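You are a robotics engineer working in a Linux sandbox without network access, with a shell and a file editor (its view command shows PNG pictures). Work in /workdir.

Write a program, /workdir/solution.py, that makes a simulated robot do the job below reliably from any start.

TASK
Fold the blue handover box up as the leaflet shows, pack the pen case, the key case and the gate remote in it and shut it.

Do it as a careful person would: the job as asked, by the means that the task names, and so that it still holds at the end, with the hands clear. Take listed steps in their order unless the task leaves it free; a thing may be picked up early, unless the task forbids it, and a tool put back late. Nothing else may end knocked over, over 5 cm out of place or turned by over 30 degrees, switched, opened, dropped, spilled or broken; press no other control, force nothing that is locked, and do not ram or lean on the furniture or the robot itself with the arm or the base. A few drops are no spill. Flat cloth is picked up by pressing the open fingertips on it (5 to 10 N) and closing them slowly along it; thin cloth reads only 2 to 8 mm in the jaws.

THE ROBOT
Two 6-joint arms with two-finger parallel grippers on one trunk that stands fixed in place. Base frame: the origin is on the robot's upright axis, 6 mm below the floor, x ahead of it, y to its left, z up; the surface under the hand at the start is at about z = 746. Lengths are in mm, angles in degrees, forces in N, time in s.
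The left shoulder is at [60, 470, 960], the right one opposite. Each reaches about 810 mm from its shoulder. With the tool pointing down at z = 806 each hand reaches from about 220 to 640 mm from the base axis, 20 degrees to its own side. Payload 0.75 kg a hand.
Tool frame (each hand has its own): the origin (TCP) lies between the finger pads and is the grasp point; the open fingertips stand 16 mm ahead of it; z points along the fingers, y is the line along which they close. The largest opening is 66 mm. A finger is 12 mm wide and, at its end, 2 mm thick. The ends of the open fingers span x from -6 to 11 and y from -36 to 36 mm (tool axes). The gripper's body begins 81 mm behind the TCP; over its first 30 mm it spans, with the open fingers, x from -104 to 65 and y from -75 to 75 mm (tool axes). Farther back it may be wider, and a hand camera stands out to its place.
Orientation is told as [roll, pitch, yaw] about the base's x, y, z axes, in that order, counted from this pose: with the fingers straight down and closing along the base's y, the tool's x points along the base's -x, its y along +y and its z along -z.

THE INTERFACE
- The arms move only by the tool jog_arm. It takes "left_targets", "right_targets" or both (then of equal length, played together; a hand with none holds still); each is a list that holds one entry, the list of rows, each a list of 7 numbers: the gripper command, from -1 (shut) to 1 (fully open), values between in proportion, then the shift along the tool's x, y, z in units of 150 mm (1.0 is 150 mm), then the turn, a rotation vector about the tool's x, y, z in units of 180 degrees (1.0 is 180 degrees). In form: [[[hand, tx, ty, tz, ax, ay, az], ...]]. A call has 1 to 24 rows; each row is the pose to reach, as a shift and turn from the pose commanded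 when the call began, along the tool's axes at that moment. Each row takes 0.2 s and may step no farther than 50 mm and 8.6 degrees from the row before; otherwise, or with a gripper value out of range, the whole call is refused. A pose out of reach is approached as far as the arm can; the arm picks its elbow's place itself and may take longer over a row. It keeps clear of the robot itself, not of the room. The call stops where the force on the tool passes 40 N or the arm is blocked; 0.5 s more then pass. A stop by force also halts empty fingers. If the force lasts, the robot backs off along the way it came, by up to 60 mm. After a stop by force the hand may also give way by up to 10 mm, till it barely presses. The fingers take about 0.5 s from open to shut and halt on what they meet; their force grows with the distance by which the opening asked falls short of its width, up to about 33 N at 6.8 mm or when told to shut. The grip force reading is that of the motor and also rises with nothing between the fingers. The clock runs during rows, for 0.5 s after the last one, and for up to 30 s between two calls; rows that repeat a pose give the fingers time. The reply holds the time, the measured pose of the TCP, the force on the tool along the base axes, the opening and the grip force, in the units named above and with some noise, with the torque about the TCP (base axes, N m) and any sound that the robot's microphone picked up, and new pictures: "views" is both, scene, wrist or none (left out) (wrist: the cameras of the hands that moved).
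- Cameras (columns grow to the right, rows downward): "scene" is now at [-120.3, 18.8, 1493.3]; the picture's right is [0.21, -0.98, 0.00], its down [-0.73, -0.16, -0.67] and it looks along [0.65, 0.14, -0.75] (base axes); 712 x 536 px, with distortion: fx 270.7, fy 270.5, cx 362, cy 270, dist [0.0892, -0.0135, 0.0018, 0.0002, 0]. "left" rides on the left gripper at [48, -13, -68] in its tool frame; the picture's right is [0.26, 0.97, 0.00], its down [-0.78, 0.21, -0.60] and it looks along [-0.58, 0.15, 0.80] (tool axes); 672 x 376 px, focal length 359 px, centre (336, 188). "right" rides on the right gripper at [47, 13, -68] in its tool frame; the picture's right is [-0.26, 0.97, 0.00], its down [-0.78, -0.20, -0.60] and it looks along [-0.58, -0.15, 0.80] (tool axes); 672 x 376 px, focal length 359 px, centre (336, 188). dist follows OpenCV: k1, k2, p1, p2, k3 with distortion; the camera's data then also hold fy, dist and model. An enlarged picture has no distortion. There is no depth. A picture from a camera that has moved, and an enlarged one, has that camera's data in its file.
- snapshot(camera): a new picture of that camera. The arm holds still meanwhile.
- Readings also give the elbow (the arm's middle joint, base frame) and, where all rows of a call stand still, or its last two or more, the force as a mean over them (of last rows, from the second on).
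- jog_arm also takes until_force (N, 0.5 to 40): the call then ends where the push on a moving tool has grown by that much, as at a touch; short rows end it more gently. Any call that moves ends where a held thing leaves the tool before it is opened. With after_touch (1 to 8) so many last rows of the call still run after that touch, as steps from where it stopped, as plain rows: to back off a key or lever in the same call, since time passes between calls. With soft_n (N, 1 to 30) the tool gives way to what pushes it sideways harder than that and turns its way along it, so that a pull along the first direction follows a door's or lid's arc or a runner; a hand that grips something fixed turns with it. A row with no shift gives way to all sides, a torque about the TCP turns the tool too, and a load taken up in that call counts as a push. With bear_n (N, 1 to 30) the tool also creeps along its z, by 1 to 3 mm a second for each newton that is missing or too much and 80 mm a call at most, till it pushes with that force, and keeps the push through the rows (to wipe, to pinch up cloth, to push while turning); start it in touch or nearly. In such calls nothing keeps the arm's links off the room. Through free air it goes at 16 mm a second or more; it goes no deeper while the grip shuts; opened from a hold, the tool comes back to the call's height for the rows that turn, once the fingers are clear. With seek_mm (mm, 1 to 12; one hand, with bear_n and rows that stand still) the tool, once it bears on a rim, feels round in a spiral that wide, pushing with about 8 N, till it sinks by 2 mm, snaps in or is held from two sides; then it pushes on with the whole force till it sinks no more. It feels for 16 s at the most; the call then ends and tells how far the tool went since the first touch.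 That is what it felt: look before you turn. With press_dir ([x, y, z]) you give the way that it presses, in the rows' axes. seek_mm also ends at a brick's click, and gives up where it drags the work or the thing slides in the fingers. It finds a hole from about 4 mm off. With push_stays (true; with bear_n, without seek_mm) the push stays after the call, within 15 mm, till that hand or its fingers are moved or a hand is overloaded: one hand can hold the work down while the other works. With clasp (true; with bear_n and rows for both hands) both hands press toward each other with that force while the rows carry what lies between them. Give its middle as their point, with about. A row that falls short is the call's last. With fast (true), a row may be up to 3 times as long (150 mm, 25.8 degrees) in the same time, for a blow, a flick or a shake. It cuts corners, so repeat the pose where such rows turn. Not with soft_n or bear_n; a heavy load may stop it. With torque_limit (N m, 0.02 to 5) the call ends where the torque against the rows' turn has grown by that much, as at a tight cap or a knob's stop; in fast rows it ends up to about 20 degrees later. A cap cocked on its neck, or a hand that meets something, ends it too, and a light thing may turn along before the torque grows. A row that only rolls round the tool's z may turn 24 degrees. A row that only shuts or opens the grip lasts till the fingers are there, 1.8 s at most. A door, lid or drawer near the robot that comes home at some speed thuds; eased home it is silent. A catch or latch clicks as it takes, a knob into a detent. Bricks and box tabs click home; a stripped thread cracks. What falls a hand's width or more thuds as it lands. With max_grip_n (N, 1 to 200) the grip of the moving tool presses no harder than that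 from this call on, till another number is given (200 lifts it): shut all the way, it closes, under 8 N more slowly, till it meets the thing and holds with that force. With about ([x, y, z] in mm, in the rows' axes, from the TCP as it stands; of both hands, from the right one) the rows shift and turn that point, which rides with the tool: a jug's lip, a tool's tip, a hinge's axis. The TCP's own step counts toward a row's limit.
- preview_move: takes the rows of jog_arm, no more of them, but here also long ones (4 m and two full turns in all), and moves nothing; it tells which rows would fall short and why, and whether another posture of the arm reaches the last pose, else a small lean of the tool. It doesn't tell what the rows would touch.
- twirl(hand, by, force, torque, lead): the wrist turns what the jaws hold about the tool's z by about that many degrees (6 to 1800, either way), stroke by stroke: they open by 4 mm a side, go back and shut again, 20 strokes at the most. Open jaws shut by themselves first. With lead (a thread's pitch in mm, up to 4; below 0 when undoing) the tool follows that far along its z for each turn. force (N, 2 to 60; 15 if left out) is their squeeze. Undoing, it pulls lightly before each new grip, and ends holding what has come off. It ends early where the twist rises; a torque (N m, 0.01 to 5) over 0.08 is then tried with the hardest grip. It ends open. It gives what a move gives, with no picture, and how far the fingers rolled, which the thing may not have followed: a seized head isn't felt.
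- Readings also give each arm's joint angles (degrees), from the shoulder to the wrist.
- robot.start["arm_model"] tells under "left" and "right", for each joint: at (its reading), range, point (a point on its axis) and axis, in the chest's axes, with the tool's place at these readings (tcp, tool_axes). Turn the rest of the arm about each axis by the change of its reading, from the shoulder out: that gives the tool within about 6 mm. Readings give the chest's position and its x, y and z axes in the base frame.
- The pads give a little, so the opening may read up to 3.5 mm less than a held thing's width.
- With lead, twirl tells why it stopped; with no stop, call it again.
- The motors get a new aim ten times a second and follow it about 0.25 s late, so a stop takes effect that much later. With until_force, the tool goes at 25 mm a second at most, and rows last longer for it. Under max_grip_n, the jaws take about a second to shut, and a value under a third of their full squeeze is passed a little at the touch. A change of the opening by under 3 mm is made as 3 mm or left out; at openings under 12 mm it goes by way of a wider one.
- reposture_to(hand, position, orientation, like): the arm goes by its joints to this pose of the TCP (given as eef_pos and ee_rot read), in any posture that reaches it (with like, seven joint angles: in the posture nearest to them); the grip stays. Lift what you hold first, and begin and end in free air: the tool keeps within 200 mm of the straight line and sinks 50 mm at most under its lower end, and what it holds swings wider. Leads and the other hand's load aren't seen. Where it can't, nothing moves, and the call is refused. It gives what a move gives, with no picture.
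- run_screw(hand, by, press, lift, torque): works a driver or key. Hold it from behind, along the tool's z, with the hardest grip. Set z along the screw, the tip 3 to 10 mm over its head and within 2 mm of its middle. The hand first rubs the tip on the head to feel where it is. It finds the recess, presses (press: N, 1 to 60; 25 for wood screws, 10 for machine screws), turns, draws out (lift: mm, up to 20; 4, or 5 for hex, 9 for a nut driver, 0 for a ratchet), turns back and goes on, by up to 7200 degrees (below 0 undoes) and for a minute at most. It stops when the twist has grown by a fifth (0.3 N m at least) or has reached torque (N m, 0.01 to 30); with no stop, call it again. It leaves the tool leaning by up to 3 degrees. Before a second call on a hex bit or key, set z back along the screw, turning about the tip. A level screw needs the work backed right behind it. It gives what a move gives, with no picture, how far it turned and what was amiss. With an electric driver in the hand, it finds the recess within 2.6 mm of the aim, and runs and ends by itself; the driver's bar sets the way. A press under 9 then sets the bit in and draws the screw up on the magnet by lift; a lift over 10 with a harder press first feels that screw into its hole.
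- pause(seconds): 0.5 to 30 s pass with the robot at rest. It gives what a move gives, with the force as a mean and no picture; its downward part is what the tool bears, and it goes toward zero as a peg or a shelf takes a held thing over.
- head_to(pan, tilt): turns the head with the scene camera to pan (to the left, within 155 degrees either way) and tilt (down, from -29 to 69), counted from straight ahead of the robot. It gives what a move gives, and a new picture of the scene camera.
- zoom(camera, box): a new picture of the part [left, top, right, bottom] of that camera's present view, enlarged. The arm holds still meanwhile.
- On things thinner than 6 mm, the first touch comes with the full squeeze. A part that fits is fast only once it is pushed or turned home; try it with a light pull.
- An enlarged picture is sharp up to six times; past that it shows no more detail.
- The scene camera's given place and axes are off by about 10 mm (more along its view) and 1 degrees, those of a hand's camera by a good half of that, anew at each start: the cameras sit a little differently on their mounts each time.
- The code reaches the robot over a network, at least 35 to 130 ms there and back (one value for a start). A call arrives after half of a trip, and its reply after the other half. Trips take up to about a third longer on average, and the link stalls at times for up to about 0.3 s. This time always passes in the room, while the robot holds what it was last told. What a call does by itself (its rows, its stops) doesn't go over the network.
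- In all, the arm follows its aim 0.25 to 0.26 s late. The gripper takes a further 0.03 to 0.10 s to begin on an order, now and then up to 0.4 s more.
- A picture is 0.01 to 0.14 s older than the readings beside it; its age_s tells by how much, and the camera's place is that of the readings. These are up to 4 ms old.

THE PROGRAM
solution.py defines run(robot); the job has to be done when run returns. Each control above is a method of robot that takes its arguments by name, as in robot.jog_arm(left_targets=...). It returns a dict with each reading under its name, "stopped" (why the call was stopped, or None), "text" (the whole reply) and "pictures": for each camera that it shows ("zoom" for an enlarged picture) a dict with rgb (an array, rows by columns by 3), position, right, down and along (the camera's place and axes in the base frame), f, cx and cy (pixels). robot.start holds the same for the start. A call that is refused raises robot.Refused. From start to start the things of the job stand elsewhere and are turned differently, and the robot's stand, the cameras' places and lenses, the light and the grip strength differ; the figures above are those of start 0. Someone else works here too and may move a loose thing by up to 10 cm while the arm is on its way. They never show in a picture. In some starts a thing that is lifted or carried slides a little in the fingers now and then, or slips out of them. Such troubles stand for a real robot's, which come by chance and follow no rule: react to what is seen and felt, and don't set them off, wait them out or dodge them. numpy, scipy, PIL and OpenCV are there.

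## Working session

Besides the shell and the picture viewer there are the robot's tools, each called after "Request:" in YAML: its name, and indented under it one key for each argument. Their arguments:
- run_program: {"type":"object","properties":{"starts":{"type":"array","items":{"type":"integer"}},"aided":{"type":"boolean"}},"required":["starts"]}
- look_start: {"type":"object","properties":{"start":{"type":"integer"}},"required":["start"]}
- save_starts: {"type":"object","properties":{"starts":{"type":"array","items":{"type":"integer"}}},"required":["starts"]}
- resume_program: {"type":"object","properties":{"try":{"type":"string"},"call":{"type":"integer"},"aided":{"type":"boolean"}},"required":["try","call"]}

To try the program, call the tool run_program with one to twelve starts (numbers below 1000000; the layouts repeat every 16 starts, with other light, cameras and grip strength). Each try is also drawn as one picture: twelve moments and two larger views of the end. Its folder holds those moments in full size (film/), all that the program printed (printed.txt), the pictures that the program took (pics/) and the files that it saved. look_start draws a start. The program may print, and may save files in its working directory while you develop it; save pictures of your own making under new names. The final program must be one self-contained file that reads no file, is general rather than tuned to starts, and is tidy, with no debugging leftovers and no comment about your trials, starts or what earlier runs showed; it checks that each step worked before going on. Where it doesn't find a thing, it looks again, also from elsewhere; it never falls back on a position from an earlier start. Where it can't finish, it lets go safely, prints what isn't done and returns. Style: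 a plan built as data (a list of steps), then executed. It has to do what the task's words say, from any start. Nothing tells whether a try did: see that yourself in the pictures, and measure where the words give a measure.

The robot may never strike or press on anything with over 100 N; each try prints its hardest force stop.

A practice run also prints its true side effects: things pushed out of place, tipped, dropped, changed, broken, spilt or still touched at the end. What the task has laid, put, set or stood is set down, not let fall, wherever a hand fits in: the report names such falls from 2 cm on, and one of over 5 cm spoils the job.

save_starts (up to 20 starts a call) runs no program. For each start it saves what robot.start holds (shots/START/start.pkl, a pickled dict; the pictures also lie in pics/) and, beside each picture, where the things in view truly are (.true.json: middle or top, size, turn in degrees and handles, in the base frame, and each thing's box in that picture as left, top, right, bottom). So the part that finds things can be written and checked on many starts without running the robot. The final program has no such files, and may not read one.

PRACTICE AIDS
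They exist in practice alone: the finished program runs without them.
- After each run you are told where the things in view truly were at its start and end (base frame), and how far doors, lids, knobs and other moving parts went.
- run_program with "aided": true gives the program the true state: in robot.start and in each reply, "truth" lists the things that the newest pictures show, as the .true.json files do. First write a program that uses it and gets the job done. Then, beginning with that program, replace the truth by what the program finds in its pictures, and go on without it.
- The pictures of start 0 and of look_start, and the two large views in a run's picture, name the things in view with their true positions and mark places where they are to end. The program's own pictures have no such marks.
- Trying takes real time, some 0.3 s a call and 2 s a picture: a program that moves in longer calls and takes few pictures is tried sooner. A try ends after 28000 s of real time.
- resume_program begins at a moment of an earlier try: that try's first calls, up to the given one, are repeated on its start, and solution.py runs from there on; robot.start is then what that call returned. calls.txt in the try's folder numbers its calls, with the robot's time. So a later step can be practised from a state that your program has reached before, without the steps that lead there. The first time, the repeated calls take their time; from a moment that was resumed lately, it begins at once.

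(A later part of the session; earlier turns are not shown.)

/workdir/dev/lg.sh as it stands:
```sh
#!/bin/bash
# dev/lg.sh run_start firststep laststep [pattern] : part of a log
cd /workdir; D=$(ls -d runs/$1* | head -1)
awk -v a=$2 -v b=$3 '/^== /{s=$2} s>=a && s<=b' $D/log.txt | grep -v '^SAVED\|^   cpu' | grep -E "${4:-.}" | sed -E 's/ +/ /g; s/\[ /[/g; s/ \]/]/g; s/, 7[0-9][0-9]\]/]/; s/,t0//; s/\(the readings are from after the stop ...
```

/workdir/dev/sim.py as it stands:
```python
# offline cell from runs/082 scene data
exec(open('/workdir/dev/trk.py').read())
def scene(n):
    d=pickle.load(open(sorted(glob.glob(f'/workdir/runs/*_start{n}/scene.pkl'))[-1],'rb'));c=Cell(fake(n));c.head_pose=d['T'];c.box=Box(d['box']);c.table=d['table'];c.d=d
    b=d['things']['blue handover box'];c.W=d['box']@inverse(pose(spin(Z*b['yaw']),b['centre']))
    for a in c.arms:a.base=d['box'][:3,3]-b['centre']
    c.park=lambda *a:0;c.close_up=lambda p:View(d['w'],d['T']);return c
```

```bash
cd /workdir && for s in 10 2 5; do echo "#### $s"; dev/lg.sh 088_start$s 26 26 | head -32; done; cat dev/dry.py
```

```text
#### 10
== 26 shut the lid
[920] look 635/748 [431. 36.] 23 B=32.2 lid=0.8(-0.8)
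 plan 1.2 [431. 81.] -7 [0.2, 0.0, 0.0]
 stroke right -30 1 0 0.7
[928] clamp tip [-6.5 -76.6 19.4] F [-4.3 -3.6 2.2] w 8.2 32.3 
[933] look 490/586 [432. 80.] -7 
 stroke right 0 -1 0 0.0
[939] steadied tip [0. -71.6 53.9] F [0.8 2.9 16.2] w 0.0 25.0 T=87.6
 stroke left 0 -1 0 0.0
[950] raised tip [0.2 30. 78.6] F [-4. 3.5 2.9] w 0.0 23.2 RB=90.0 T=89.3 I=89.9 B=90.5 lid=61.5 LW=87.2
[951] unloaded tip [0.3 -70.6 54.4] F [-3.5 -4.1 1.5] w 0.0 25.1 
[953] lifted tip [0.6 -72.2 57.7] F [3.7 5.2 -4.4] w 0.0 24.3 
[954] away tip [0. 30.2 78.1] F [-4.5 2.9 3.8] w 0.0 23.1 LB=90.0
[955] look 276/354 [431. 80.] -7 RB=84.1(90.0) B=92.2(90.5) lid=60.9(61.8)
[958] look 283/357 [430. 66.] -8 RB=84.1(90.0) B=90.9(90.5) lid=61.8(61.4)
[958] spanned tip [-1.4 39.8 73.9] F [0.8 1.9 4.1] w 66.0 0.0 
[960] look 281/338 [429. 60.] -8 RB=84.1(90.0) B=90.8(90.5) lid=73.0(72.2)
[960] spanned tip [-1.5 36. 66.2] F [-3.7 4. 4.] w 66.0 0.0 lid=72.2
[963] pushed 19.5 tip [7.3 -68.3 73.2] F [-2.1 -13.7 6.6] w 0.0 25.2 LF=90.8 RF=90.8 B=85.9 lid=77.6 flap=84.7
[964] pushed 5.4 tip [-2.5 -55.3 69.5] F [-3.2 -8.8 3.1] w 0.0 24.9 LF=89.6 RF=89.6 lid=80.6 flap=93.5
[965] pushed 1.7 tip [3.1 -51. 67.7] F [-3.5 -10.9 2.4] w 0.0 24.7 flap=105.7
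[967] lowered tip [2.5 -50.7 65.] F [1.4 -4.7 0.4] w 0.0 24.7 flap=107.6
[969] lowered tip [0.7 -52.1 61.3] F [1.4 -6. 1.7] w 0.0 24.7 lid=83.5 flap=106.5
[971] lowered tip [0.2 -53.7 57.9] F [1. -4.8 1.] w 0.0 25.3 B=86.9 lid=86.1 flap=103.8
[976] pressed tip [1.2 35.4 49.3] F [-1.2 1. 22.3] w 66.0 0.3 B=87.9 lid=94.7 flap=85.1
[982] look 234/368 [431. 72.] -8 B=88.5 lid=94.9
ALL DONE L~89.7 R~89.7 LF~89.6 RF~89.6 LB~89.5 RB~89.5 F~89.4 T~89.2 I~90.0 B~87.6 lid~94.9 flap~84.8 LW~88.0 RW~88.3
#### 2
== 26 shut the lid
[646] look 587/729 [329. 50.] 7 B=31.1 lid=2.1(-0.5)
 stroke right 0 1 0 1.5
[651] steadied tip [-0.2 -72.3 52.6] F [4.1 5.7 20.7] w 0.0 18.2 T=92.1 I=87.1
 stroke left 0 -1 0 0.0
[658] raised tip [0.2 27. 77.8] F [-3.1 3.5 3.5] w 0.0 26.0 L~89.7 RB=90.0 T=94.3 I=84.8 B=90.5 lid=65.3
[659] unloaded tip [-1.3 -72.2 55.1] F [-2.7 -0.9 -1.2] w 0.0 19.8 box[339, 48],8,t1 lid=67.1
[664] lifted tip [-1.8 -73.4 56.5] F [3.3 2.7 -7.4] w 0.0 19.1 box[338, 46],7,t1 I=85.7
[665] away tip [0.3 27.6 76.3] F [-1.7 2.4 2.3] w 0.0 25.8 box[352, -39],7,t16 LB=88.2 RB=88.9 T=79.1 I=99.9 B=67.5 lid=52.7
[666] look FAILED 86/293 [331. 49.] 14 T=90.0(79.0) I=90.0(100.0) B=88.9(67.5) lid=47.2(52.7)
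[669] look FAILED 77/290 [333. 46.] 14 T=90.0(78.7) I=90.0(100.3) B=97.3(61.3) lid=80.5(43.0)
[669] spanned tip [-1.4 27.9 68.9] F [0.5 0.9 1.3] w 65.7 0.0 box[353, -41],7,t16 RB=87.8 B=61.3 lid=43.0
[671] look FAILED 80/299 [332. 50.] 14 T=90.0(78.7) I=90.0(100.3) B=99.7(60.9) lid=78.4(43.0)
[671] spanned tip [-0.7 28.2 64.5] F [-0.6 2.1 2.9] w 65.7 0.0 box[353, -41],7,t17 
[673] look FAILED 74/297 [332. 48.] 14 T=90.0(78.7) I=90.0(100.3) B=99.1(60.2) lid=78.8(44.1)
[673] spanned tip [-0.6 28.2 58.6] F [0. 1.9 2.2] w 65.7 0.1 box[354, -41],7,t17 B=60.2 lid=44.1
While trying to shut the lid: the lid does not come down
[674] trouble tip [-0.6 56.3 41.6] F [0. 1.9 2.2] w 65.7 0.1 box[354, -41],7,t17 
[685] look FAILED 0/212 [306. 20.] -3 LF=90.0(83.1) RF=90.0(84.0) F=90.0(50.4) T=90.0(55.3) I=90.0(48.2) B=99.0 lid=105.0(33.9)
[686] look FAILED 0/212 [306. 20.] -3 LF=90.0(83.1) RF=90.0(84.0) F=90.0(50.4) T=90.0(55.3) I=90.0(48.2) B=99.0 lid=105.0(33.9)
[688] look FAILED 0/212 [306. 20.] -3 LF=90.0(83.1) RF=90.0(84.0) F=90.0(50.4) T=90.0(55.3) I=90.0(48.2) B=99.0(46.9) lid=105.0(33.9)
While trying to shut the lid: the box does not look as it should
[689] trouble tip [32.8 479.8 305.] F [0.8 0.3 -2.5] w 65.9 0.1 box[390, -297],12,t4 L=85.0 R=86.1 LF=83.1 RF=84.0 LB=82.3 RB~83.2 F=50.4 T=55.3 I=48.2 B=46.9 lid=33.9
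[690] look FAILED 0/212 [306. 20.] -3 LF=90.0(83.1) RF=90.0(84.0) F=90.0(50.4) T=90.0(55.3) I=90.0(48.2) B=99.0(46.9) lid=105.0(33.9)
[691] look FAILED 0/212 [306. 20.] -3 LF=90.0(83.1) RF=90.0(84.0) F=90.0(50.4) T=90.0(55.3) I=90.0(48.2) B=99.0(46.9) lid=105.0(33.9)
[693] look FAILED 0/212 [306. 20.] -3 LF=90.0(83.1) RF=90.0(84.0) F=90.0(50.4) T=90.0(55.3) I=90.0(48.2) B=99.0(46.9) lid=105.0(33.9)
While trying to shut the lid: the box does not look as it should
[694] trouble tip [32.8 479.8 305.] F [0.8 0.3 -2.5] w 65.9 0.1 box[390, -297],12,t4 
[695] look FAILED 0/212 [306. 20.] -3 LF=90.0(83.1) RF=90.0(84.0) F=90.0(50.4) T=90.0(55.3) I=90.0(48.2) B=99.0(46.9) lid=105.0(33.9)
[696] look FAILED 0/212 [306. 20.] -3 LF=90.0(83.1) RF=90.0(84.0) F=90.0(50.4) T=90.0(55.3) I=90.0(48.2) B=99.0(46.9) lid=105.0(33.9)
[698] look FAILED 0/212 [306. 20.] -3 LF=90.0(83.1) RF=90.0(84.0) F=90.0(50.4) T=90.0(55.3) I=90.0(48.2) B=99.0(46.9) lid=105.0(33.9)
While trying to shut the lid: the box does not look as it should
#### 5
== 26 shut the lid
[647] look 552/701 [386. 172.] 8 B=31.3(33.6) lid=1.6(-0.9)
 stroke right -20 1 0 1.3
[654] steadied tip [5.5 -73.6 53.3] F [1.4 4.1 16.2] w 0.0 23.4 
 stroke left 0 -1 0 0.0
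[661] raised tip [0.4 27.9 77.4] F [-3.4 3.5 1.9] w 0.0 3.2 RB=90.0 B=90.5 lid=65.0 LW=87.7
[662] unloaded tip [5.8 -72.7 53.] F [-3.6 -4.2 3.] w 0.0 23.9 
[665] lifted tip [5.7 -74.1 58.7] F [5.2 5.8 -6.6] w 0.0 24.4 box[382, 166],8,t2 lid=67.5
[666] away tip [-0.8 27.5 76.1] F [-3.5 2.5 0.9] w 0.0 3.7 box[371, 80],5,t16 LB=88.4 RB=88.8 B=71.8 lid=48.1
[667] look FAILED 59/273 [368. 165.] 15 B=93.5(71.8) lid=69.8(48.1)
[670] look FAILED 65/294 [370. 161.] 15 T=90.0(84.8) B=91.9(65.3) lid=73.7(43.6)
[670] spanned tip [-0.9 26.6 70.1] F [0.7 0. 1.] w 66.0 0.0 box[372, 80],5,t16 T=84.8 I=94.3 B=65.3 lid=43.6
[672] look FAILED 60/291 [369. 164.] 15 T=90.0(84.7) B=92.7(64.2) lid=72.4(43.7)
[672] spanned tip [-0.2 27.4 64.5] F [0.1 1.7 4.4] w 66.0 0.1 box[372, 79],5,t17 B=64.2
[674] look FAILED 62/289 [369. 162.] 15 T=90.0(84.6) B=92.9(63.8) lid=71.9(45.6)
[674] spanned tip [0.7 27.5 58.4] F [-0.1 2.2 2.6] w 66.0 0.0 box[372, 79],5,t17 lid=45.6
While trying to shut the lid: the lid does not come down
[675] trouble tip [0.9 55.6 41.2] F [-0.1 2.2 2.6] w 66.0 0.0 box[372, 79],5,t17 
[687] look FAILED 7/314 [405. 192.] 0 B=99.4 lid=99.8
[688] look FAILED 8/357 [407. 192.] 0 B=100.1 lid=100.7
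[690] look FAILED 7/315 [405. 192.] 0 B=99.4 lid=99.8
While trying to shut the lid: the box does not look as it should
[691] trouble tip [-30.3 365.2 325.8] F [0.5 0.2 -3.5] w 66.0 0.1 box[385, -25],8,t9 LB~86.2 RB~86.1 T~73.2 I~105.6 B~39.0 lid~30.7 LW~85.8
[692] look FAILED 7/377 [406. 191.] 0 B=100.3 lid=101.1
[693] look FAILED 7/314 [405. 192.] -1 B=99.5 lid=99.8
[695] look FAILED 8/315 [405. 192.] -1 B=99.4 lid=99.7
While trying to shut the lid: the box does not look as it should
[696] trouble tip [-30.3 365.2 325.8] F [0.5 0.2 -3.5] w 66.0 0.1 box[385, -25],8,t9 
[697] look FAILED 7/365 [407. 191.] 0 B=100.4 lid=101.2
[698] look FAILED 8/359 [406. 192.] 0 B=100.0 lid=100.6
[700] look FAILED 6/357 [408. 192.] 0 B=100.2 lid=100.9
While trying to shut the lid: the box does not look as it should
# dry run of the plan with a perfect robot: python3 dev/dry.py N...
exec(open('/workdir/dev/sim.py').read())
import contextlib
servo_log=note=save=looked=sighted=lambda *a,**k:0
class Fake:
    class Refused(Exception):pass
    def __init__(s,c):s.c=c;s.n=0;s.clock=0;s.thick=2;s.rep=dict(c.robot.start);s.worst=99
    def out(s,**k):
        s.n+=1;r=dict(s.rep,stopped=None,text='');s.clock+=.6+k.get('seconds',0)
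        for a in s.c.arms:
            rows=k.get(a.side+'_targets')
            if rows:
                s.clock+=.2*len(rows[0]);P=[np.eye(4)]+[small_pose(np.array(x[1:])*([150]*3+[180]*3)) for x in rows[0]]
                for A,B in zip(P,P[1:]):
                    m=pose_vector(inverse(A)@B)
                    if norm(m[:3])>50 or norm(m[3:])>8.6:print('   ROW TOO LONG',m)
                Q=a.angles(np.array([a.command@inverse(P[-1])@p for p in P]));mg=np.minimum(Q-JOINT_LOW,JOINT_HIGH-Q).min(0)
                if np.delete(mg,4).min()<-4.5 or (JOINT_HIGH-Q)[:,4].min()<-5:print('   LIMIT',a.side,mg.round())
                if np.abs(np.diff(Q,axis=0)).max()>30:print('   JUMP',a.side,np.abs(np.diff(Q,axis=0)).max(0).round())
                rm=min(s.c.room(np.vstack(a.hand_parts(a.true_pose(q),a.grip)[2:])) for q in Q)
                if rm<5:print('   ROOM',a.side,round(rm),min(s.c.obstacles,key=lambda k:min(outside(s.c.obstacles[k],np.vstack(a.hand_parts(a.true_pose(q),a.grip)[2:])).min() for q in Q)),round(norm(a.wrench[:3])))
            r[a.side+'_joint angles']=np.insert(a.signs*a.aim,2,0);r[a.side+'_eef_pos']=a.links(a.aim)[2][:3,3];r[a.side+'_opening']=max(a.grip,s.thick)
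        return r
    jog_arm=pause=reposture_to=out
for n in map(int,sys.argv[1:]):
    c=CELL[0]=scene(n)
    with contextlib.redirect_stdout(None):map_the_table(c)
    del c.park;R=c.robot=c.left.robot=c.right.robot=Fake(c);c.park(*c.arms);c.check_box=lambda:0;seen={}
    SEQ={'side':[0,5,20,40,74,74,85],'front ear':[0,50,84],'back ear':[0,50,87],'front':[0,32,32,9,9,90],'top':[0,45],'inner':[0,20,20,135],'back':[0,42],'wing':[0,88],'flap':[0,62]}
    def look(loose=None):
        for k in loose or ():
            if k=='flap' and loose[k][1]<50:continue
            s=SEQ.get(k if isinstance(k,str) else k[0]);i=seen[k]=seen.get(k,-1)+1
            if s and i<len(s):c.box=c.box.folded({k:s[i]})
    c.look=look
    def glance(loose):c.box=c.box.folded({'back':90,'lid':70})
    c.glance=glance
    where={it:sight_item(c,it,View(c.d['z'],c.head_pose),'scene',c.tray,100) for it in(PEN_CASE,KEY_CASE,REMOTE)}
    def sight_from_head(cell,it,T,span):return where.get(it,c.box.T@it.spot)
    def sight_from_hand(cell,arm,it,T,span,share):return where.pop(it)
    def clamp(arm,most=0):arm.jaws(0,4);arm.clicks=1
    print('#####',n,c.box.T[:2,3].round(),round(heading(c.box.T[:,0])),'tray',c.tray[:2,3].round())
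    for i,(what,step,*args) in list(enumerate(PLAN))[4:]:
        R.thick=36 if step is pack else 2;t=time.time();buf=io.StringIO()
        with contextlib.redirect_stdout(buf):
            for k in range(2):
                try:step(c,*args);break
                except Trouble as e:print('TROUBLE',e);let_go(c)
        L=[l.strip() for l in buf.getvalue().split('\n') if l.strip() and not (l.startswith('  ear') and n!=0) and not(l.startswith('  stroke') and float(l.split()[-1])<1.0)]
        if L:print(i,step.__name__,f'{time.time()-t:.0f}s','; '.join(dict.fromkeys(L)))
    print('calls',R.n,'clock',round(R.clock))
```

```bash
cd /workdir && for s in 8 14; do echo "#### $s"; dev/lg.sh 088_start$s 26 26 | head -42 | cut -c1-170; done
```

```text
#### 8
== 26 shut the lid
[609] look 652/773 [424. 37.] 34 B=31.0 lid=1.2(-0.8)
 plan 0.5 [409. 37.] 4 [0.0, 0.0, 0.0]
 stroke right -30 1 0 0.0
[621] clamp tip [-4.8 -76.1 18.3] F [-3.9 -1.6 2.3] w 8.5 25.7 
[626] look 519/599 [406. 39.] 5 
 stroke right 0 -1 0 0.0
[632] steadied tip [-0.5 -71.1 52.9] F [1.1 4.1 20.3] w 0.0 20.1 T=87.8 I=91.4
 stroke left 0 -1 0 0.0
[639] raised tip [-0.3 27.9 76.1] F [-3.1 3.4 2.9] w 0.0 19.8 LB=90.0 RB=90.0 T=91.6 I=87.6 B=90.5 lid=64.9
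[640] unloaded tip [-0.7 -69.6 52.7] F [-1.9 -2.6 3.5] w 0.0 20.7 
[641] lifted tip [-1. -70.2 56.6] F [5.6 3.3 -5.] w 0.0 20.3 
[642] away tip [-0.4 28. 75.6] F [-3.4 3.5 3.1] w 0.0 20.2 LW=87.5
[643] look FAILED 108/237 [407. 19.] 5 LB=84.9(90.0) RB=84.1(90.0) B=93.3(90.5) lid=65.8(65.4)
[646] look FAILED 99/316 [404. 54.] 4 LB=84.9(90.0) RB=84.1(90.0) B=93.5(90.5) lid=68.1(66.3)
[646] spanned tip [-1.8 25.2 71.2] F [-0. -0.2 4.4] w 66.1 0.1 lid=66.3
[648] look FAILED 118/314 [405. 48.] 4 LB=84.9(90.0) RB=84.1(90.0) B=92.0(90.4) lid=73.9(72.1)
[648] spanned tip [-1.5 23.9 67.1] F [0.1 -0.7 5.1] w 66.1 0.1 lid=72.1
[650] look FAILED 135/307 [405. 48.] 4 RB=84.1(89.5) B=88.1(88.9) lid=84.7(81.4)
[650] spanned tip [-1.6 23.6 61.1] F [0.5 -1. 4.5] w 66.1 0.1 B=88.9 lid=81.4
While trying to shut the lid: the lid does not come down
[651] trouble tip [-1.1 51.6 43.6] F [0.5 -1. 4.5] w 66.1 0.1 
[663] look 391/555 [406. 26.] 4 B=51.0 lid=49.3
 stroke right 0 -1 0 0.0
[668] steadied tip [-0.9 -72. 52.6] F [3.6 3.5 19.8] w 0.0 20.6 box[395, 38],4,t1 LB=86.8 RB=86.8 B=51.2 lid~50.0 flap~57.7 LW~86.6
 stroke left 0 -1 0 0.0
[674] raised tip [1.2 31. 73.9] F [-3.3 5.7 1.4] w 0.0 20.5 LB=89.8 RB=89.8 B=90.3 lid=67.0
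[675] unloaded tip [-0.6 -71.6 54.2] F [-2. -2.2 -2.4] w 0.0 20.9 box[395, 37],5,t1 
[678] lifted tip [-2.1 -72.6 57.] F [5.4 3.2 -7.9] w 0.0 20.7 box[395, 35],4,t2 lid=69.1
[679] away tip [-1.1 28.7 74.5] F [-2.7 2.8 0.5] w 0.0 20.3 box[402, -51],5,t17 LB=87.7 RB=87.7 T=78.1 I=100.9 B=62.8 lid=57.8
[680] look FAILED 72/304 [406. 20.] 14 T=90.0(78.0) I=90.0(101.0) B=89.5(62.8) lid=53.4(57.8)
[683] look FAILED 72/305 [408. 18.] 14 T=90.0(77.4) I=90.0(101.6) B=90.4(52.1) lid=52.9(59.6)
[683] spanned tip [-1.3 26.6 67.7] F [0.9 -0.9 1.3] w 65.9 0.2 box[404, -54],4,t17 B=52.1 lid=59.6
[685] look FAILED 72/304 [408. 18.] 14 T=90.0(77.4) I=90.0(101.6) B=89.9(51.8) lid=53.4(59.7)
[685] spanned tip [-1. 27. 63.3] F [-0.9 1.4 3.] w 65.9 0.1 box[404, -54],4,t17 LB=86.8 RB=86.8
[687] look FAILED 76/308 [408. 17.] 15 T=90.0(77.3) I=90.0(101.7) B=90.7(51.5) lid=52.5(60.4)
[687] spanned tip [-0.7 27.3 57.] F [-1.3 1.1 3.2] w 65.9 0.0 box[404, -54],4,t17 
While trying to shut the lid: the lid does not come down
[688] trouble tip [-0.5 55.5 39.9] F [-1.3 1.1 3.2] w 65.9 0.0 box[404, -54],4,t17 
[700] look FAILED 26/385 [392. 19.] 4 LF=90.0(84.1) F=90.0(51.7) T=90.0(56.4) I=90.0(50.1) B=93.0 lid=96.0
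[701] look FAILED 25/293 [394. 20.] 4 LF=90.0(84.1) F=90.0(51.7) T=90.0(56.4) I=90.0(50.1) B=96.0 lid=93.0
[703] look FAILED 14/315 [390. 29.] -4 LF=90.0(84.1) F=90.0(51.7) T=90.0(56.4) I=90.0(50.1) B=99.0 lid=96.0
#### 14
== 26 shut the lid
[705] look 698/776 [454. 20.] 37 B=32.7 lid=1.2
 plan 0.3 [454. 20.] 17 [0.0, 0.0, 0.0]
 stroke right -30 1 0 0.0
[717] clamp tip [-4. -76.2 18.8] F [-3.9 -0.7 1.3] w 8.2 33.0 
[722] look 546/667 [452. 22.] 17 T=90.0(82.0) I=90.0(97.1)
 stroke right 0 -1 0 0.0
[727] steadied tip [-0.5 -73.1 53.6] F [6. 4.7 22.9] w 0.0 26.0 T=85.8 I=93.3
 stroke left 0 -1 0 0.0
[737] raised tip [0. 29. 75.9] F [-3.5 4.8 3.7] w 0.0 25.6 LB=90.0 T=91.7 I=87.5 B=90.5 lid=65.0
[738] unloaded tip [-2. -73.1 57.2] F [-7.8 -1.5 -1.4] w 0.0 27.3 box[452, 32],18,t1 lid=67.5
[739] lifted tip [-2.3 -73.3 57.6] F [7.8 1.4 -4.5] w 0.0 27.2 box[452, 32],18,t2 flap=59.1
[740] away tip [-0.5 29.8 73.8] F [-0.6 3. 0.7] w 0.0 25.8 box[480, -48],18,t15 LB=88.3 T=82.7 I=96.4 B=70.8 lid=47.4
[741] look FAILED 44/241 [446. 36.] 26 T=90.0(82.6) I=90.0(96.6) B=83.6(70.8) lid=75.0(47.3)
[744] look FAILED 66/301 [449. 28.] 26 T=90.0(81.9) I=90.0(97.2) B=94.5(62.6) lid=79.0(41.3)
[744] spanned tip [-3.3 28.4 64.8] F [3.8 -5.6 -3.4] w 65.5 0.1 box[480, -49],18,t15 B=62.6 lid=41.3
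[746] look FAILED 72/260 [458. 9.] 26 T=90.0(81.8) I=90.0(97.3) B=94.6(61.5) lid=83.7(41.5)
[746] spanned tip [-1.9 28.3 61.7] F [0. 2.4 2.2] w 65.5 0.0 box[480, -50],18,t16 T=81.8 B=61.5
[748] look FAILED 73/264 [459. 8.] 26 T=90.0(81.7) I=90.0(97.4) B=94.7(61.3) lid=83.6(42.3)
[748] spanned tip [-1.1 27.8 56.8] F [-0.3 0.6 4.] w 65.5 0.0 box[481, -50],18,t16 I=97.4 lid=42.3
While trying to shut the lid: the lid does not come down
[749] trouble tip [-0.9 55.8 39.8] F [-0.3 0.6 4.] w 65.5 0.0 box[481, -50],18,t16 
[761] look FAILED 44/393 [459. 20.] 23 B=79.9 lid=91.6
[762] look FAILED 40/391 [454. 20.] 24 B=79.3 lid=90.7
[764] look FAILED 40/337 [460. 20.] 24 B=80.6 lid=91.9
While trying to shut the lid: the box does not look as it should
[765] trouble tip [11.4 528.3 320.5] F [3.9 0.3 2.2] w 65.5 0.0 L~85.7 R~86.1 LF=86.4 RF~84.3 LB~82.1 RB~82.4 T~67.1 I~50.9 B~43.1 lid~31.7
[766] look FAILED 9/289 [461. 20.] 24 B=81.6 lid=91.6
[767] look FAILED 41/389 [456. 18.] 24 B=76.8 lid=93.1
[769] look FAILED 37/386 [454. 17.] 24 B=76.9 lid=93.1
While trying to shut the lid: the box does not look as it should
[770] trouble tip [11.4 528.3 320.5] F [3.9 0.3 2.2] w 65.5 0.0 
[771] look FAILED 8/289 [462. 20.] 24 B=81.4 lid=91.7
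[772] look FAILED 38/387 [455. 17.] 24 B=76.5 lid=93.3
[774] look FAILED 39/396 [458. 18.] 24 B=79.2 lid=92.5
While trying to shut the lid: the box does not look as it should
[775] trouble tip [11.4 528.3 320.5] F [3.9 0.3 2.2] w 65.5 0.0 
[776] look FAILED 41/338 [460. 20.] 24 B=80.2 lid=92.0
[777] look FAILED 43/334 [462. 20.] 24 B=80.6 lid=91.9
[779] look FAILED 37/382 [454. 17.] 24 B=77.0 lid=93.1
While trying to shut the lid: the box does not look as it should
[780] trouble tip [11.4 528.3 320.5] F [3.9 0.3 2.2] w 65.5 0.0 
```

```bash
cd /workdir && for s in 2 5 7 8 10 14; do echo -n "$s: "; dev/lg.sh 088_start$s 15 15 'rolled' | sed -E 's/.* x(-?[0-9.]+) tip.*/\1/' | tr '\n' ' '; echo; done; dev/lg.sh 088_start6 15 15 | head -48 | cut -c1-160; dev/lg.sh 088_start14 15 15 | tail -9 | cut -c1-160
```

```text
2: 0.0 0.3 -0.7 -1.0 -1.0 -0.9 -0.8 -0.9 -0.6 -0.2 0.7 0.8 0.7 -0.3 
5: 0.0 0.6 -0.5 -0.8 -0.7 -0.8 -0.8 -1.0 -0.8 -0.1 1.1 1.3 0.8 -0.5 
7: 0.0 0.3 -1.0 -1.4 -1.3 -1.3 -1.4 -1.5 -1.5 -0.8 0.2 0.6 0.5 -0.4 
8: 0.0 0.5 -0.6 -1.3 -1.0 -1.0 -1.1 -1.0 -0.8 -0.5 0.1 0.6 0.3 -0.4 
10: 0.0 -0.1 -1.3 -2.1 -1.9 -1.5 -1.7 -1.6 -1.4 -0.6 0.3 0.7 0.5 -0.8 
14: 0.0 0.3 -0.6 -1.2 -1.2 -1.1 -1.3 -1.1 -0.9 -0.4 0.4 0.5 0.5 -0.5 
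== 15 roll the inner wall over into its slots
[480] look 429/566 [405. 201.] 33 L=76.6(86.0) F=5.6(8.7) T=38.0(46.3) I=28.4(15.5)
[484] look 452/590 [405. 201.] 33 L=76.8(86.0) T=38.0(46.3) I=28.1(15.5)
 plan 3.0 [390. 171.] 23 [0.3, 0.4, 1.7]
 stroke left -8.0 1 0 0.3
[492] clamp tip [-92.1 -15.8 22.8] F [-0.4 3.2 2.9] w 1.9 33.0 L=91.7
[497] look 378/530 [391. 174.] 24 L=77.0(86.1) T=38.5(46.2) I=28.2(15.5)
 stroke left -15 -1 0 0.4
[503] look 438/583 [396. 177.] 23 L=77.2(86.0) T=38.6(46.2) I=28.0(15.4)
 stroke right -42 1 0.65 2.7
[508] rolled -145,48 x0.0 tip [-26.8 -148.9 47.5] F [-5.5 -2.9 1.5] w 19.2 0.0 L=86.0 R=87.8 RB=91.8
[509] rolled -129,58 x0.6 tip [-33.1 -124.2 56.3] F [-3.7 -4.1 1.2] w 39.6 0.0 F=23.4 T=57.8 I=17.6
[510] rolled -111,64 x-0.1 tip [-32.5 -106.5 60.9] F [-6. -4.2 1.9] w 53.3 0.1 F=32.5 T=67.3 I=20.9
[511] rolled -85,64 x-0.8 tip [-32.3 -84.1 61.1] F [-6.3 -4.9 2.9] w 61.9 0.1 R=86.8 F=46.8 T=76.5 I=23.5
[512] rolled -74,66 x-0.9 tip [-31.3 -74.5 63.9] F [-8.6 -6.6 3.9] w 43.0 1.9 F=51.1 T=75.5 I=25.1
[513] rolled -59,72 x-0.9 tip [-29.4 -57.9 71.8] F [-6.5 -6.9 2.8] w 46.6 1.4 R=85.4 RF=87.0 RB=90.5 F=71.3 T=60.9 I=20.7
[514] rolled -50,72 x-1.0 tip [-29. -49.7 72.5] F [-7.4 -6.7 3.4] w 49.9 1.6 LF=88.0 RF=88.0 F=78.2 T=57.5 I=19.5
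[515] rolled -44,70 x-1.1 tip [-29.1 -45.4 71.5] F [-5.9 -7.4 4.3] w 53.3 1.1 F=80.2 T=58.5
[516] rolled -40,54 x-0.9 tip [-32.3 -40.5 51.7] F [-5.1 -3.5 6.8] w 50.6 1.4 R=86.4 LF=90.2 RF=90.3 T=70.1 I=35.5
[517] rolled -39,43 x-0.8 tip [-32.6 -42.3 37.6] F [-3.7 -2.5 6.6] w 45.8 2.3 L=89.5 R=89.6 LF=89.1 RF=89.2 RB=92.4 F=83.1 T=74.9 I=50.3
[518] rolled -43,33 x-0.3 tip [-35.2 -46.5 24.3] F [-4.4 -3.6 5.] w 40.8 1.1 F=87.4 T=84.4 I=59.1
[519] rolled -52,23 x0.2 tip [-37.9 -48.9 17.8] F [-3.1 -3. 3.3] w 30.2 0.7 F=88.5 T=94.0 I=57.1
[520] rolled -64,17 x-0.3 tip [-37.3 -56. 15.] F [-5. -1.1 4.2] w 21.6 31.3 I=67.2
[521] rolled -73,16 x-1.5 tip [-37.3 -62.6 16.4] F [-3.1 -0.6 6.5] w 15.4 20.4 L=88.1 T=75.6 I=94.5
[522] clamp tip [-36.6 -72.7 16.2] F [-6.5 -1.5 11.1] w 9.6 21.3 LF=90.0 F=89.9 T=69.4 I=109.0
[524] rocked 8 tip [-36.9 -73. 19.1] F [-2.8 -4.5 11.5] w 8.2 32.6 RB=89.2 T=63.4 I=116.4
[525] rocked 14 tip [-39.1 -73.4 16.6] F [-3.5 -4.3 16.3] w 8.4 32.5 R=90.9 RB=87.3
[526] rocked 20 tip [-39.8 -74.1 12.8] F [-1.7 -3.5 21.1] w 8.4 33.0 T=65.7 I=114.2
[529] opened tip [-39.4 -74. 13.5] F [1.5 1.2 -0.2] w 26.4 1.0 R=89.3 F=88.9 I=100.1
[537] top tip [-29.9 -71.3 55.] F [9.5 5.2 28.3] w 0.0 25.5 L=90.4 R=90.4 LF=87.7 RF=87.7 F=52.0 T=50.7 I=70.9
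[546] look 415/495 [396. 174.] 21 L=85.6(87.2) F=54.6(51.0) T=30.7(50.6) I=92.5(67.0)
While trying to roll the inner wall over into its slots: the front wall has not locked
[547] trouble tip [-10.1 32.6 69.1] F [0.8 -1.4 -4.] w 0.0 26.1 L=87.2 R=87.5 RF=85.3 F=51.0 I=67.0
[553] look 520/596 [396. 174.] 21 F=54.0 T=34.6 I=88.5
 plan 1.2 [381. 114.] 11 [0.0, 0.0, 0.0]
 stroke left -8.0 1 0 0.3
[564] clamp tip [-92.8 -15.5 23.6] F [1. -1.2 3.] w 1.9 33.6 L=92.0 LF=89.3
[569] look 380/426 [380. 117.] 11 T=34.4(50.6) I=88.1(66.9)
 stroke left 0 -1 0 0.0
[575] look 384/444 [380. 117.] 11 T=34.3(50.6) I=87.6(66.9)
 stroke right -25 1 1 0.0
[582] rolled -145,48 x0.0 tip [-13. -145.6 48.3] F [-3.8 -2.6 0.9] w 20.2 0.1 L=87.0 LF=87.0
[583] rolled -129,58 x0.1 tip [-21.1 -120.4 57.9] F [-2.5 -1.4 1.5] w 40.1 0.0 
[584] rolled -111,64 x-1.4 tip [-19.7 -107.2 62.4] F [-4.9 -3. 2.1] w 53.5 0.0 
[585] rolled -85,64 x-2.2 tip [-19.2 -84.2 61.3] F [-4.7 -2.9 1.4] w 62.4 0.2 
[586] rolled -74,66 x-2.4 tip [-17.9 -73.1 62.5] F [-5.7 -4.3 1.6] w 41.3 0.2 F=54.7 I=65.7
[587] rolled -59,72 x-2.6 tip [-15.2 -60.6 69.2] F [-4.5 -5.1 2.4] w 44.6 0.5 R=86.4 RF=87.1 F=69.3 T=49.0 I=64.4
[588] rolled -50,72 x-2.3 tip [-13.2 -49.1 72.2] F [-1.8 -3.3 2.] w 51.1 0.6 LF=88.1 RF=88.1 F=77.6
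[493] rolled -73,16 x-0.5 tip [-21. -58.8 16.1] F [3.6 6. 8.2] w 21.4 32.1 T=95.0 I=65.3
[494] clamp tip [-21.1 -69.5 15.9] F [3.2 4.7 7.2] w 21.1 30.7 T=93.8 I=66.9
[496] rocked 8 tip [-20.7 -75.5 13.8] F [-4.4 -5.4 8.] w 8.6 23.9 L=88.6 R=88.6 F=89.8 T=75.9 I=104.4
[497] rocked 14 tip [-21.8 -75.5 10.1] F [0.8 -2.6 7.5] w 8.6 23.7 T=78.6 I=101.8
 TXT 498 heard: click, click
[498] rocked 20 tip [-23.9 -75.7 5.2] F [1.4 -1.3 14.6] w 8.6 23.5 T=80.2 I=100.2
[501] opened tip [-25.9 -77.1 3.1] F [-3.8 -2.4 2.5] w 26.5 0.4 I=99.1
[506] top tip [-43.7 -56.9 24.5] F [7.4 10.1 11.3] w 0.0 22.8 
[515] look 474/517 [462. 55.] 16 R=90.2(88.7) RF=80.9(89.6) F=87.1(89.5) T=28.7(80.5) I=100.6(98.5)
```

```bash
cd /workdir && grep -h -B3 -A3 "robot's body\|would meet" runs/088_start*/log.txt | cut -c1-330 | head -20; grep -h "TXT.*stop\|While" runs/088_start{7,10,14,6,2}/log.txt | grep -v 'shut the lid\|does not look' | cut -c1-200 | head -30; dev/lg.sh 088_start10 4 4 | cut -c1-150 | head -60
```

```text
  transfer 27 1 0.9 right 0
[567] sight pen case right 0.96 [ 404.2 -164.2  752.7] 85 inbox [  47.2 -224. ] true (array([ 408., -152.,  767.]), -94.0)
[569 1326s] picked tip [  47.8 -220.9   10.6] F [-2.5 -0.6  1.7] w 34.4 18.5 box[339, 51, 741],8,t0 
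  TXT 576 right hand out of reach, approached as far as the arm can: row 10 (row 10: the arm would meet the robot's body; short by 6.0 mm and 1.0 degrees)
While trying to pack the pen case: the right arm was stopped
[577 1344s] trouble tip [ 33.8 475.2 304.1] F [3.5 1.1 1.3] w 65.7 0.1 box[339, 51, 741],8,t0 
[585 1358s] look  610/725 [330.  52.] 7 
   dip -0.0 0.0  TXT 110 stopped in row 3 (left hand): the force on the tool passed its limit at 40 N (the readings are from after the stop); the commanded pose is now the measured one
While trying to raise the box's left side: the left arm was stopped
While trying to pack the pen case: the pen case was moved
While trying to pack the pen case: the pen case was moved
While trying to pack the pen case: the pen case was moved
While trying to pack the pen case: the pen case was moved
While trying to pack the pen case: the pen case was moved
While trying to pack the pen case: the pen case was moved
  TXT 148 stopped in row 17 (left hand): the force on the tool passed its limit at 40 N (the readings are from after the stop); the commanded pose is now the measured one
While trying to raise the box's left side: the left arm was stopped
   dip -1.7 -3.3   dip -2.0 -3.7  TXT 347 stopped in row 2 (left hand): the force on the tool passed its limit at 40 N (the readings are from after the stop); the commanded pose is now the measured on
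While trying to raise the box's right side: the left arm was stopped
  TXT 499 stopped in row 20 (left hand): the held thing left the tool; the commanded pose is now the measured one
  TXT 570 stopped in row 20 (left hand): the held thing left the tool; the commanded pose is now the measured one
  TXT 601 stopped in row 20 (left hand): the held thing left the tool; the commanded pose is now the measured one
  TXT 710 stopped in row 4 (right hand): the held thing left the tool; the commanded pose is now the measured one
  TXT 98 stopped in row 12 (left hand): the force on the tool passed its limit at 40 N (the readings are from after the stop); the commanded pose is now the measured one
While trying to raise the box's left side: the left arm was stopped
  TXT 267 stopped in row 20 (left hand): the held thing left the tool; the commanded pose is now the measured one
While trying to pack the gate remote: the gate remote was moved
  TXT 79 stopped in row 4 (left hand): the held thing left the tool; the commanded pose is now the measured one
  TXT 237 stopped in row 5 (left hand): the held thing left the tool; the commanded pose is now the measured one
  TXT 345 stopped in row 20 (left hand): the held thing left the tool; the commanded pose is now the measured one
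While trying to roll the inner wall over into its slots: the front wall has not locked
  TXT 594 stopped in row 2 (right hand): the held thing left the tool; the commanded pose is now the measured one
While trying to roll the inner wall over into its slots: the front wall has not locked
  TXT 652 stopped in row 4 (right hand): the held thing left the tool; the commanded pose is now the measured one
While trying to roll the inner wall over into its slots: the front wall has not locked
  TXT 717 stopped in row 1 (right hand): the held thing left the tool; the commanded pose is now the measured one
While trying to roll the inner wall over into its slots: the front wall has not locked
== 4 raise the box's left side
[47] look 411/420 [416. 190.] 50 L=0.8
 stroke left 0 1 0 0.0
[52] pressed -2.4 tip [-86.5 0.5 1.8] F [0.8 -1.6 22.1] w 66.0 0.0 
 dip -2.1 -2.8 dip -2.1 -3.2[55] pinched -2.4 tip [-87.2 0.4 1.8] F [-0.7 -5.8 27.8] w 57.4 14.8 
[57] held 13.9 tip [-88.9 0.4 2.] F [-5. -3.9 20.2] w 45.5 0.0 
[60] look 194/199 [416. 191.] 50 L=0.9(0.1)
 stroke left 0 1 0 0.0
[62] pressed -2.3 tip [-89.4 0.3 1.7] F [2. 3.9 24.1] w 63.7 1.5 
 dip -2.0 -2.9 dip -2.0 -3.3[65] pinched -2.4 tip [-90.2 0.3 1.6] F [0.4 -6.6 28.5] w 54.5 18.5 
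[67] held 13.9 tip [-90.7 1. 2.1] F [-5.4 -5.1 21.9] w 46.2 0.0 
[70] look 204/208 [418. 193.] 50 L=0.9(0.2)
 stroke left 0 1 0 0.0
[72] pressed -2.2 tip [-90.2 0.3 1.7] F [2.9 5.4 24.7] w 62.0 1.8 
 dip -2.0 -3.0 dip -2.0 -3.4[75] pinched -2.5 tip [-90.5 0.1 1.8] F [-0.9 -5.8 27.9] w 54.1 12.5 
[77] held 14.1 tip [-90.1 0.8 1.9] F [-5.9 -4.5 18.5] w 47.9 0.1 
[80] look 206/210 [419. 195.] 50 L=0.7(0.1)
 stroke left 0 1 0 0.0
[82] pressed -2.3 tip [-88.7 -2. 1.8] F [1.7 3. 20.] w 63.7 0.5 
 dip -1.8 -3.1 dip -2.1 -3.5[85] pinched -2.5 tip [-89.3 -2. 1.8] F [-1.6 -7.9 25.] w 55.4 14.9 
[87] held 14.0 tip [-88.8 -0.4 2.1] F [-5. -4. 19.] w 46.2 0.1 
[90] look 208/212 [421. 199.] 50 L=0.5(0.0)
 stroke left 0 1 0 0.0
[95] pressed -1.7 tip [-91.9 -0.6 1.9] F [0.9 -0.3 16.5] w 61.4 0.2 
 dip -1.6 -3.4 dip -1.8 -4.0[98] pinched -2.4 tip [-94.1 0.2 1.8] F [0.8 -5.4 22.1] w 51.2 12.3 
[100] held 14.1 tip [-89.7 3.4 1.5] F [-6.6 -0.4 18.8] w 45.5 0.0 
[103] look 217/222 [425. 205.] 48 L=0.5(0.0)
 stroke left 0 1 0 0.0
[109] pressed -2.3 tip [-89.4 1.4 1.7] F [0.4 1.6 23.2] w 63.7 1.0 
 dip -2.1 -2.8 dip -2.1 -3.2[112] pinched -2.6 tip [-89.3 1.5 1.8] F [0.3 -2.7 30.3] w 55.1 12.1 
[114] held 14.4 tip [-88.9 1.8 1.9] F [-4.3 -1. 25.8] w 46.2 0.0 
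[117] look 217/226 [426. 205.] 48 L=0.7(0.1)
 stroke left 0 1 0 0.0
[121] pressed -2.1 tip [-88.7 -1.8 2.1] F [0.5 0.9 22.8] w 64.4 0.7 
 dip -1.7 -3.2 dip -2.1 -3.5[124] pinched -2.6 tip [-89.2 -1.6 1.7] F [-0. -6.5 24.5] w 55.4 14.6 
[126] held 14.4 tip [-88.1 0.2 2.] F [-4. -1.2 23.9] w 47.2 0.0 
[129] look 223/229 [427. 208.] 47 L=0.5(0.0)
 stroke left 0 1 0 0.0
[134] pressed -2.3 tip [-90.8 0.4 1.9] F [-0.1 -3.5 17.6] w 61.7 0.2 
 dip -2.0 -3.0 dip -2.0 -3.4[137] pinched -2.5 tip [-94.2 0.9 1.7] F [0.7 -4.5 20.8] w 51.2 13.3 
[139] held 14.0 tip [-89.6 4.1 1.7] F [-6.1 -1. 21.3] w 45.5 0.0 
[142] look 235/239 [433. 214.] 46 L=0.3(0.0)
 stroke left 0 1 0 0.0
[144] pressed -2.4 tip [-88.7 -0. 2.] F [0.3 -2.2 15.8] w 63.7 0.8 
 dip -2.2 -2.7 dip -2.2 -3.0[147] pinched -2.3 tip [-89.1 0.5 1.8] F [1.3 -5. 20.8] w 55.8 12.7 
 TXT 148 stopped in row 17 (left hand): the force on the tool passed its limit at 40 N 
While trying to raise the box's left side: the left arm was stopped
[149] trouble tip [-114.5 3.5 6.1] F [-0.4 -0.4 3.8] w 51.8 0.1 
[155] look 452/463 [437. 218.] 45 L=0.4
 stroke left 0 1 0 0.0
[160] pressed -2.3 tip [-88.6 0.7 1.7] F [0.6 0.6 22.9] w 64.0 0.6 
 dip -2.1 -2.8 dip -2.1 -3.2[163] pinched -2.4 tip [-89.6 0.7 1.5] F [-0.4 -5.8 31.8] w 55.4 15.2 
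[165] held 14.1 tip [-89.3 1.4 2.1] F [-4.1 1.7 27.1] w 47.5 0.1 
[168] look 252/258 [439. 219.] 45 L=0.1(0.0)
 stroke left 0 1 0 0.0
[171] pressed -2.4 tip [-89.4 -0.1 1.8] F [0.4 -0.6 22.3] w 64.0 1.4 
 dip -2.0 -3.0 dip -1.9 -3.6[174] pinched -2.6 tip [-93.2 -0. 1.6] F [0.5 -2.3 29.2] w 52.1 16.5 
[176] held 14.0 tip [-92.7 1.3 1.8] F [-6.8 1.5 25.2] w 45.5 0.1 
[179] look 259/265 [442. 221.] 44 L=0.5(0.4)
 stroke left 0 1 0 0.0
```

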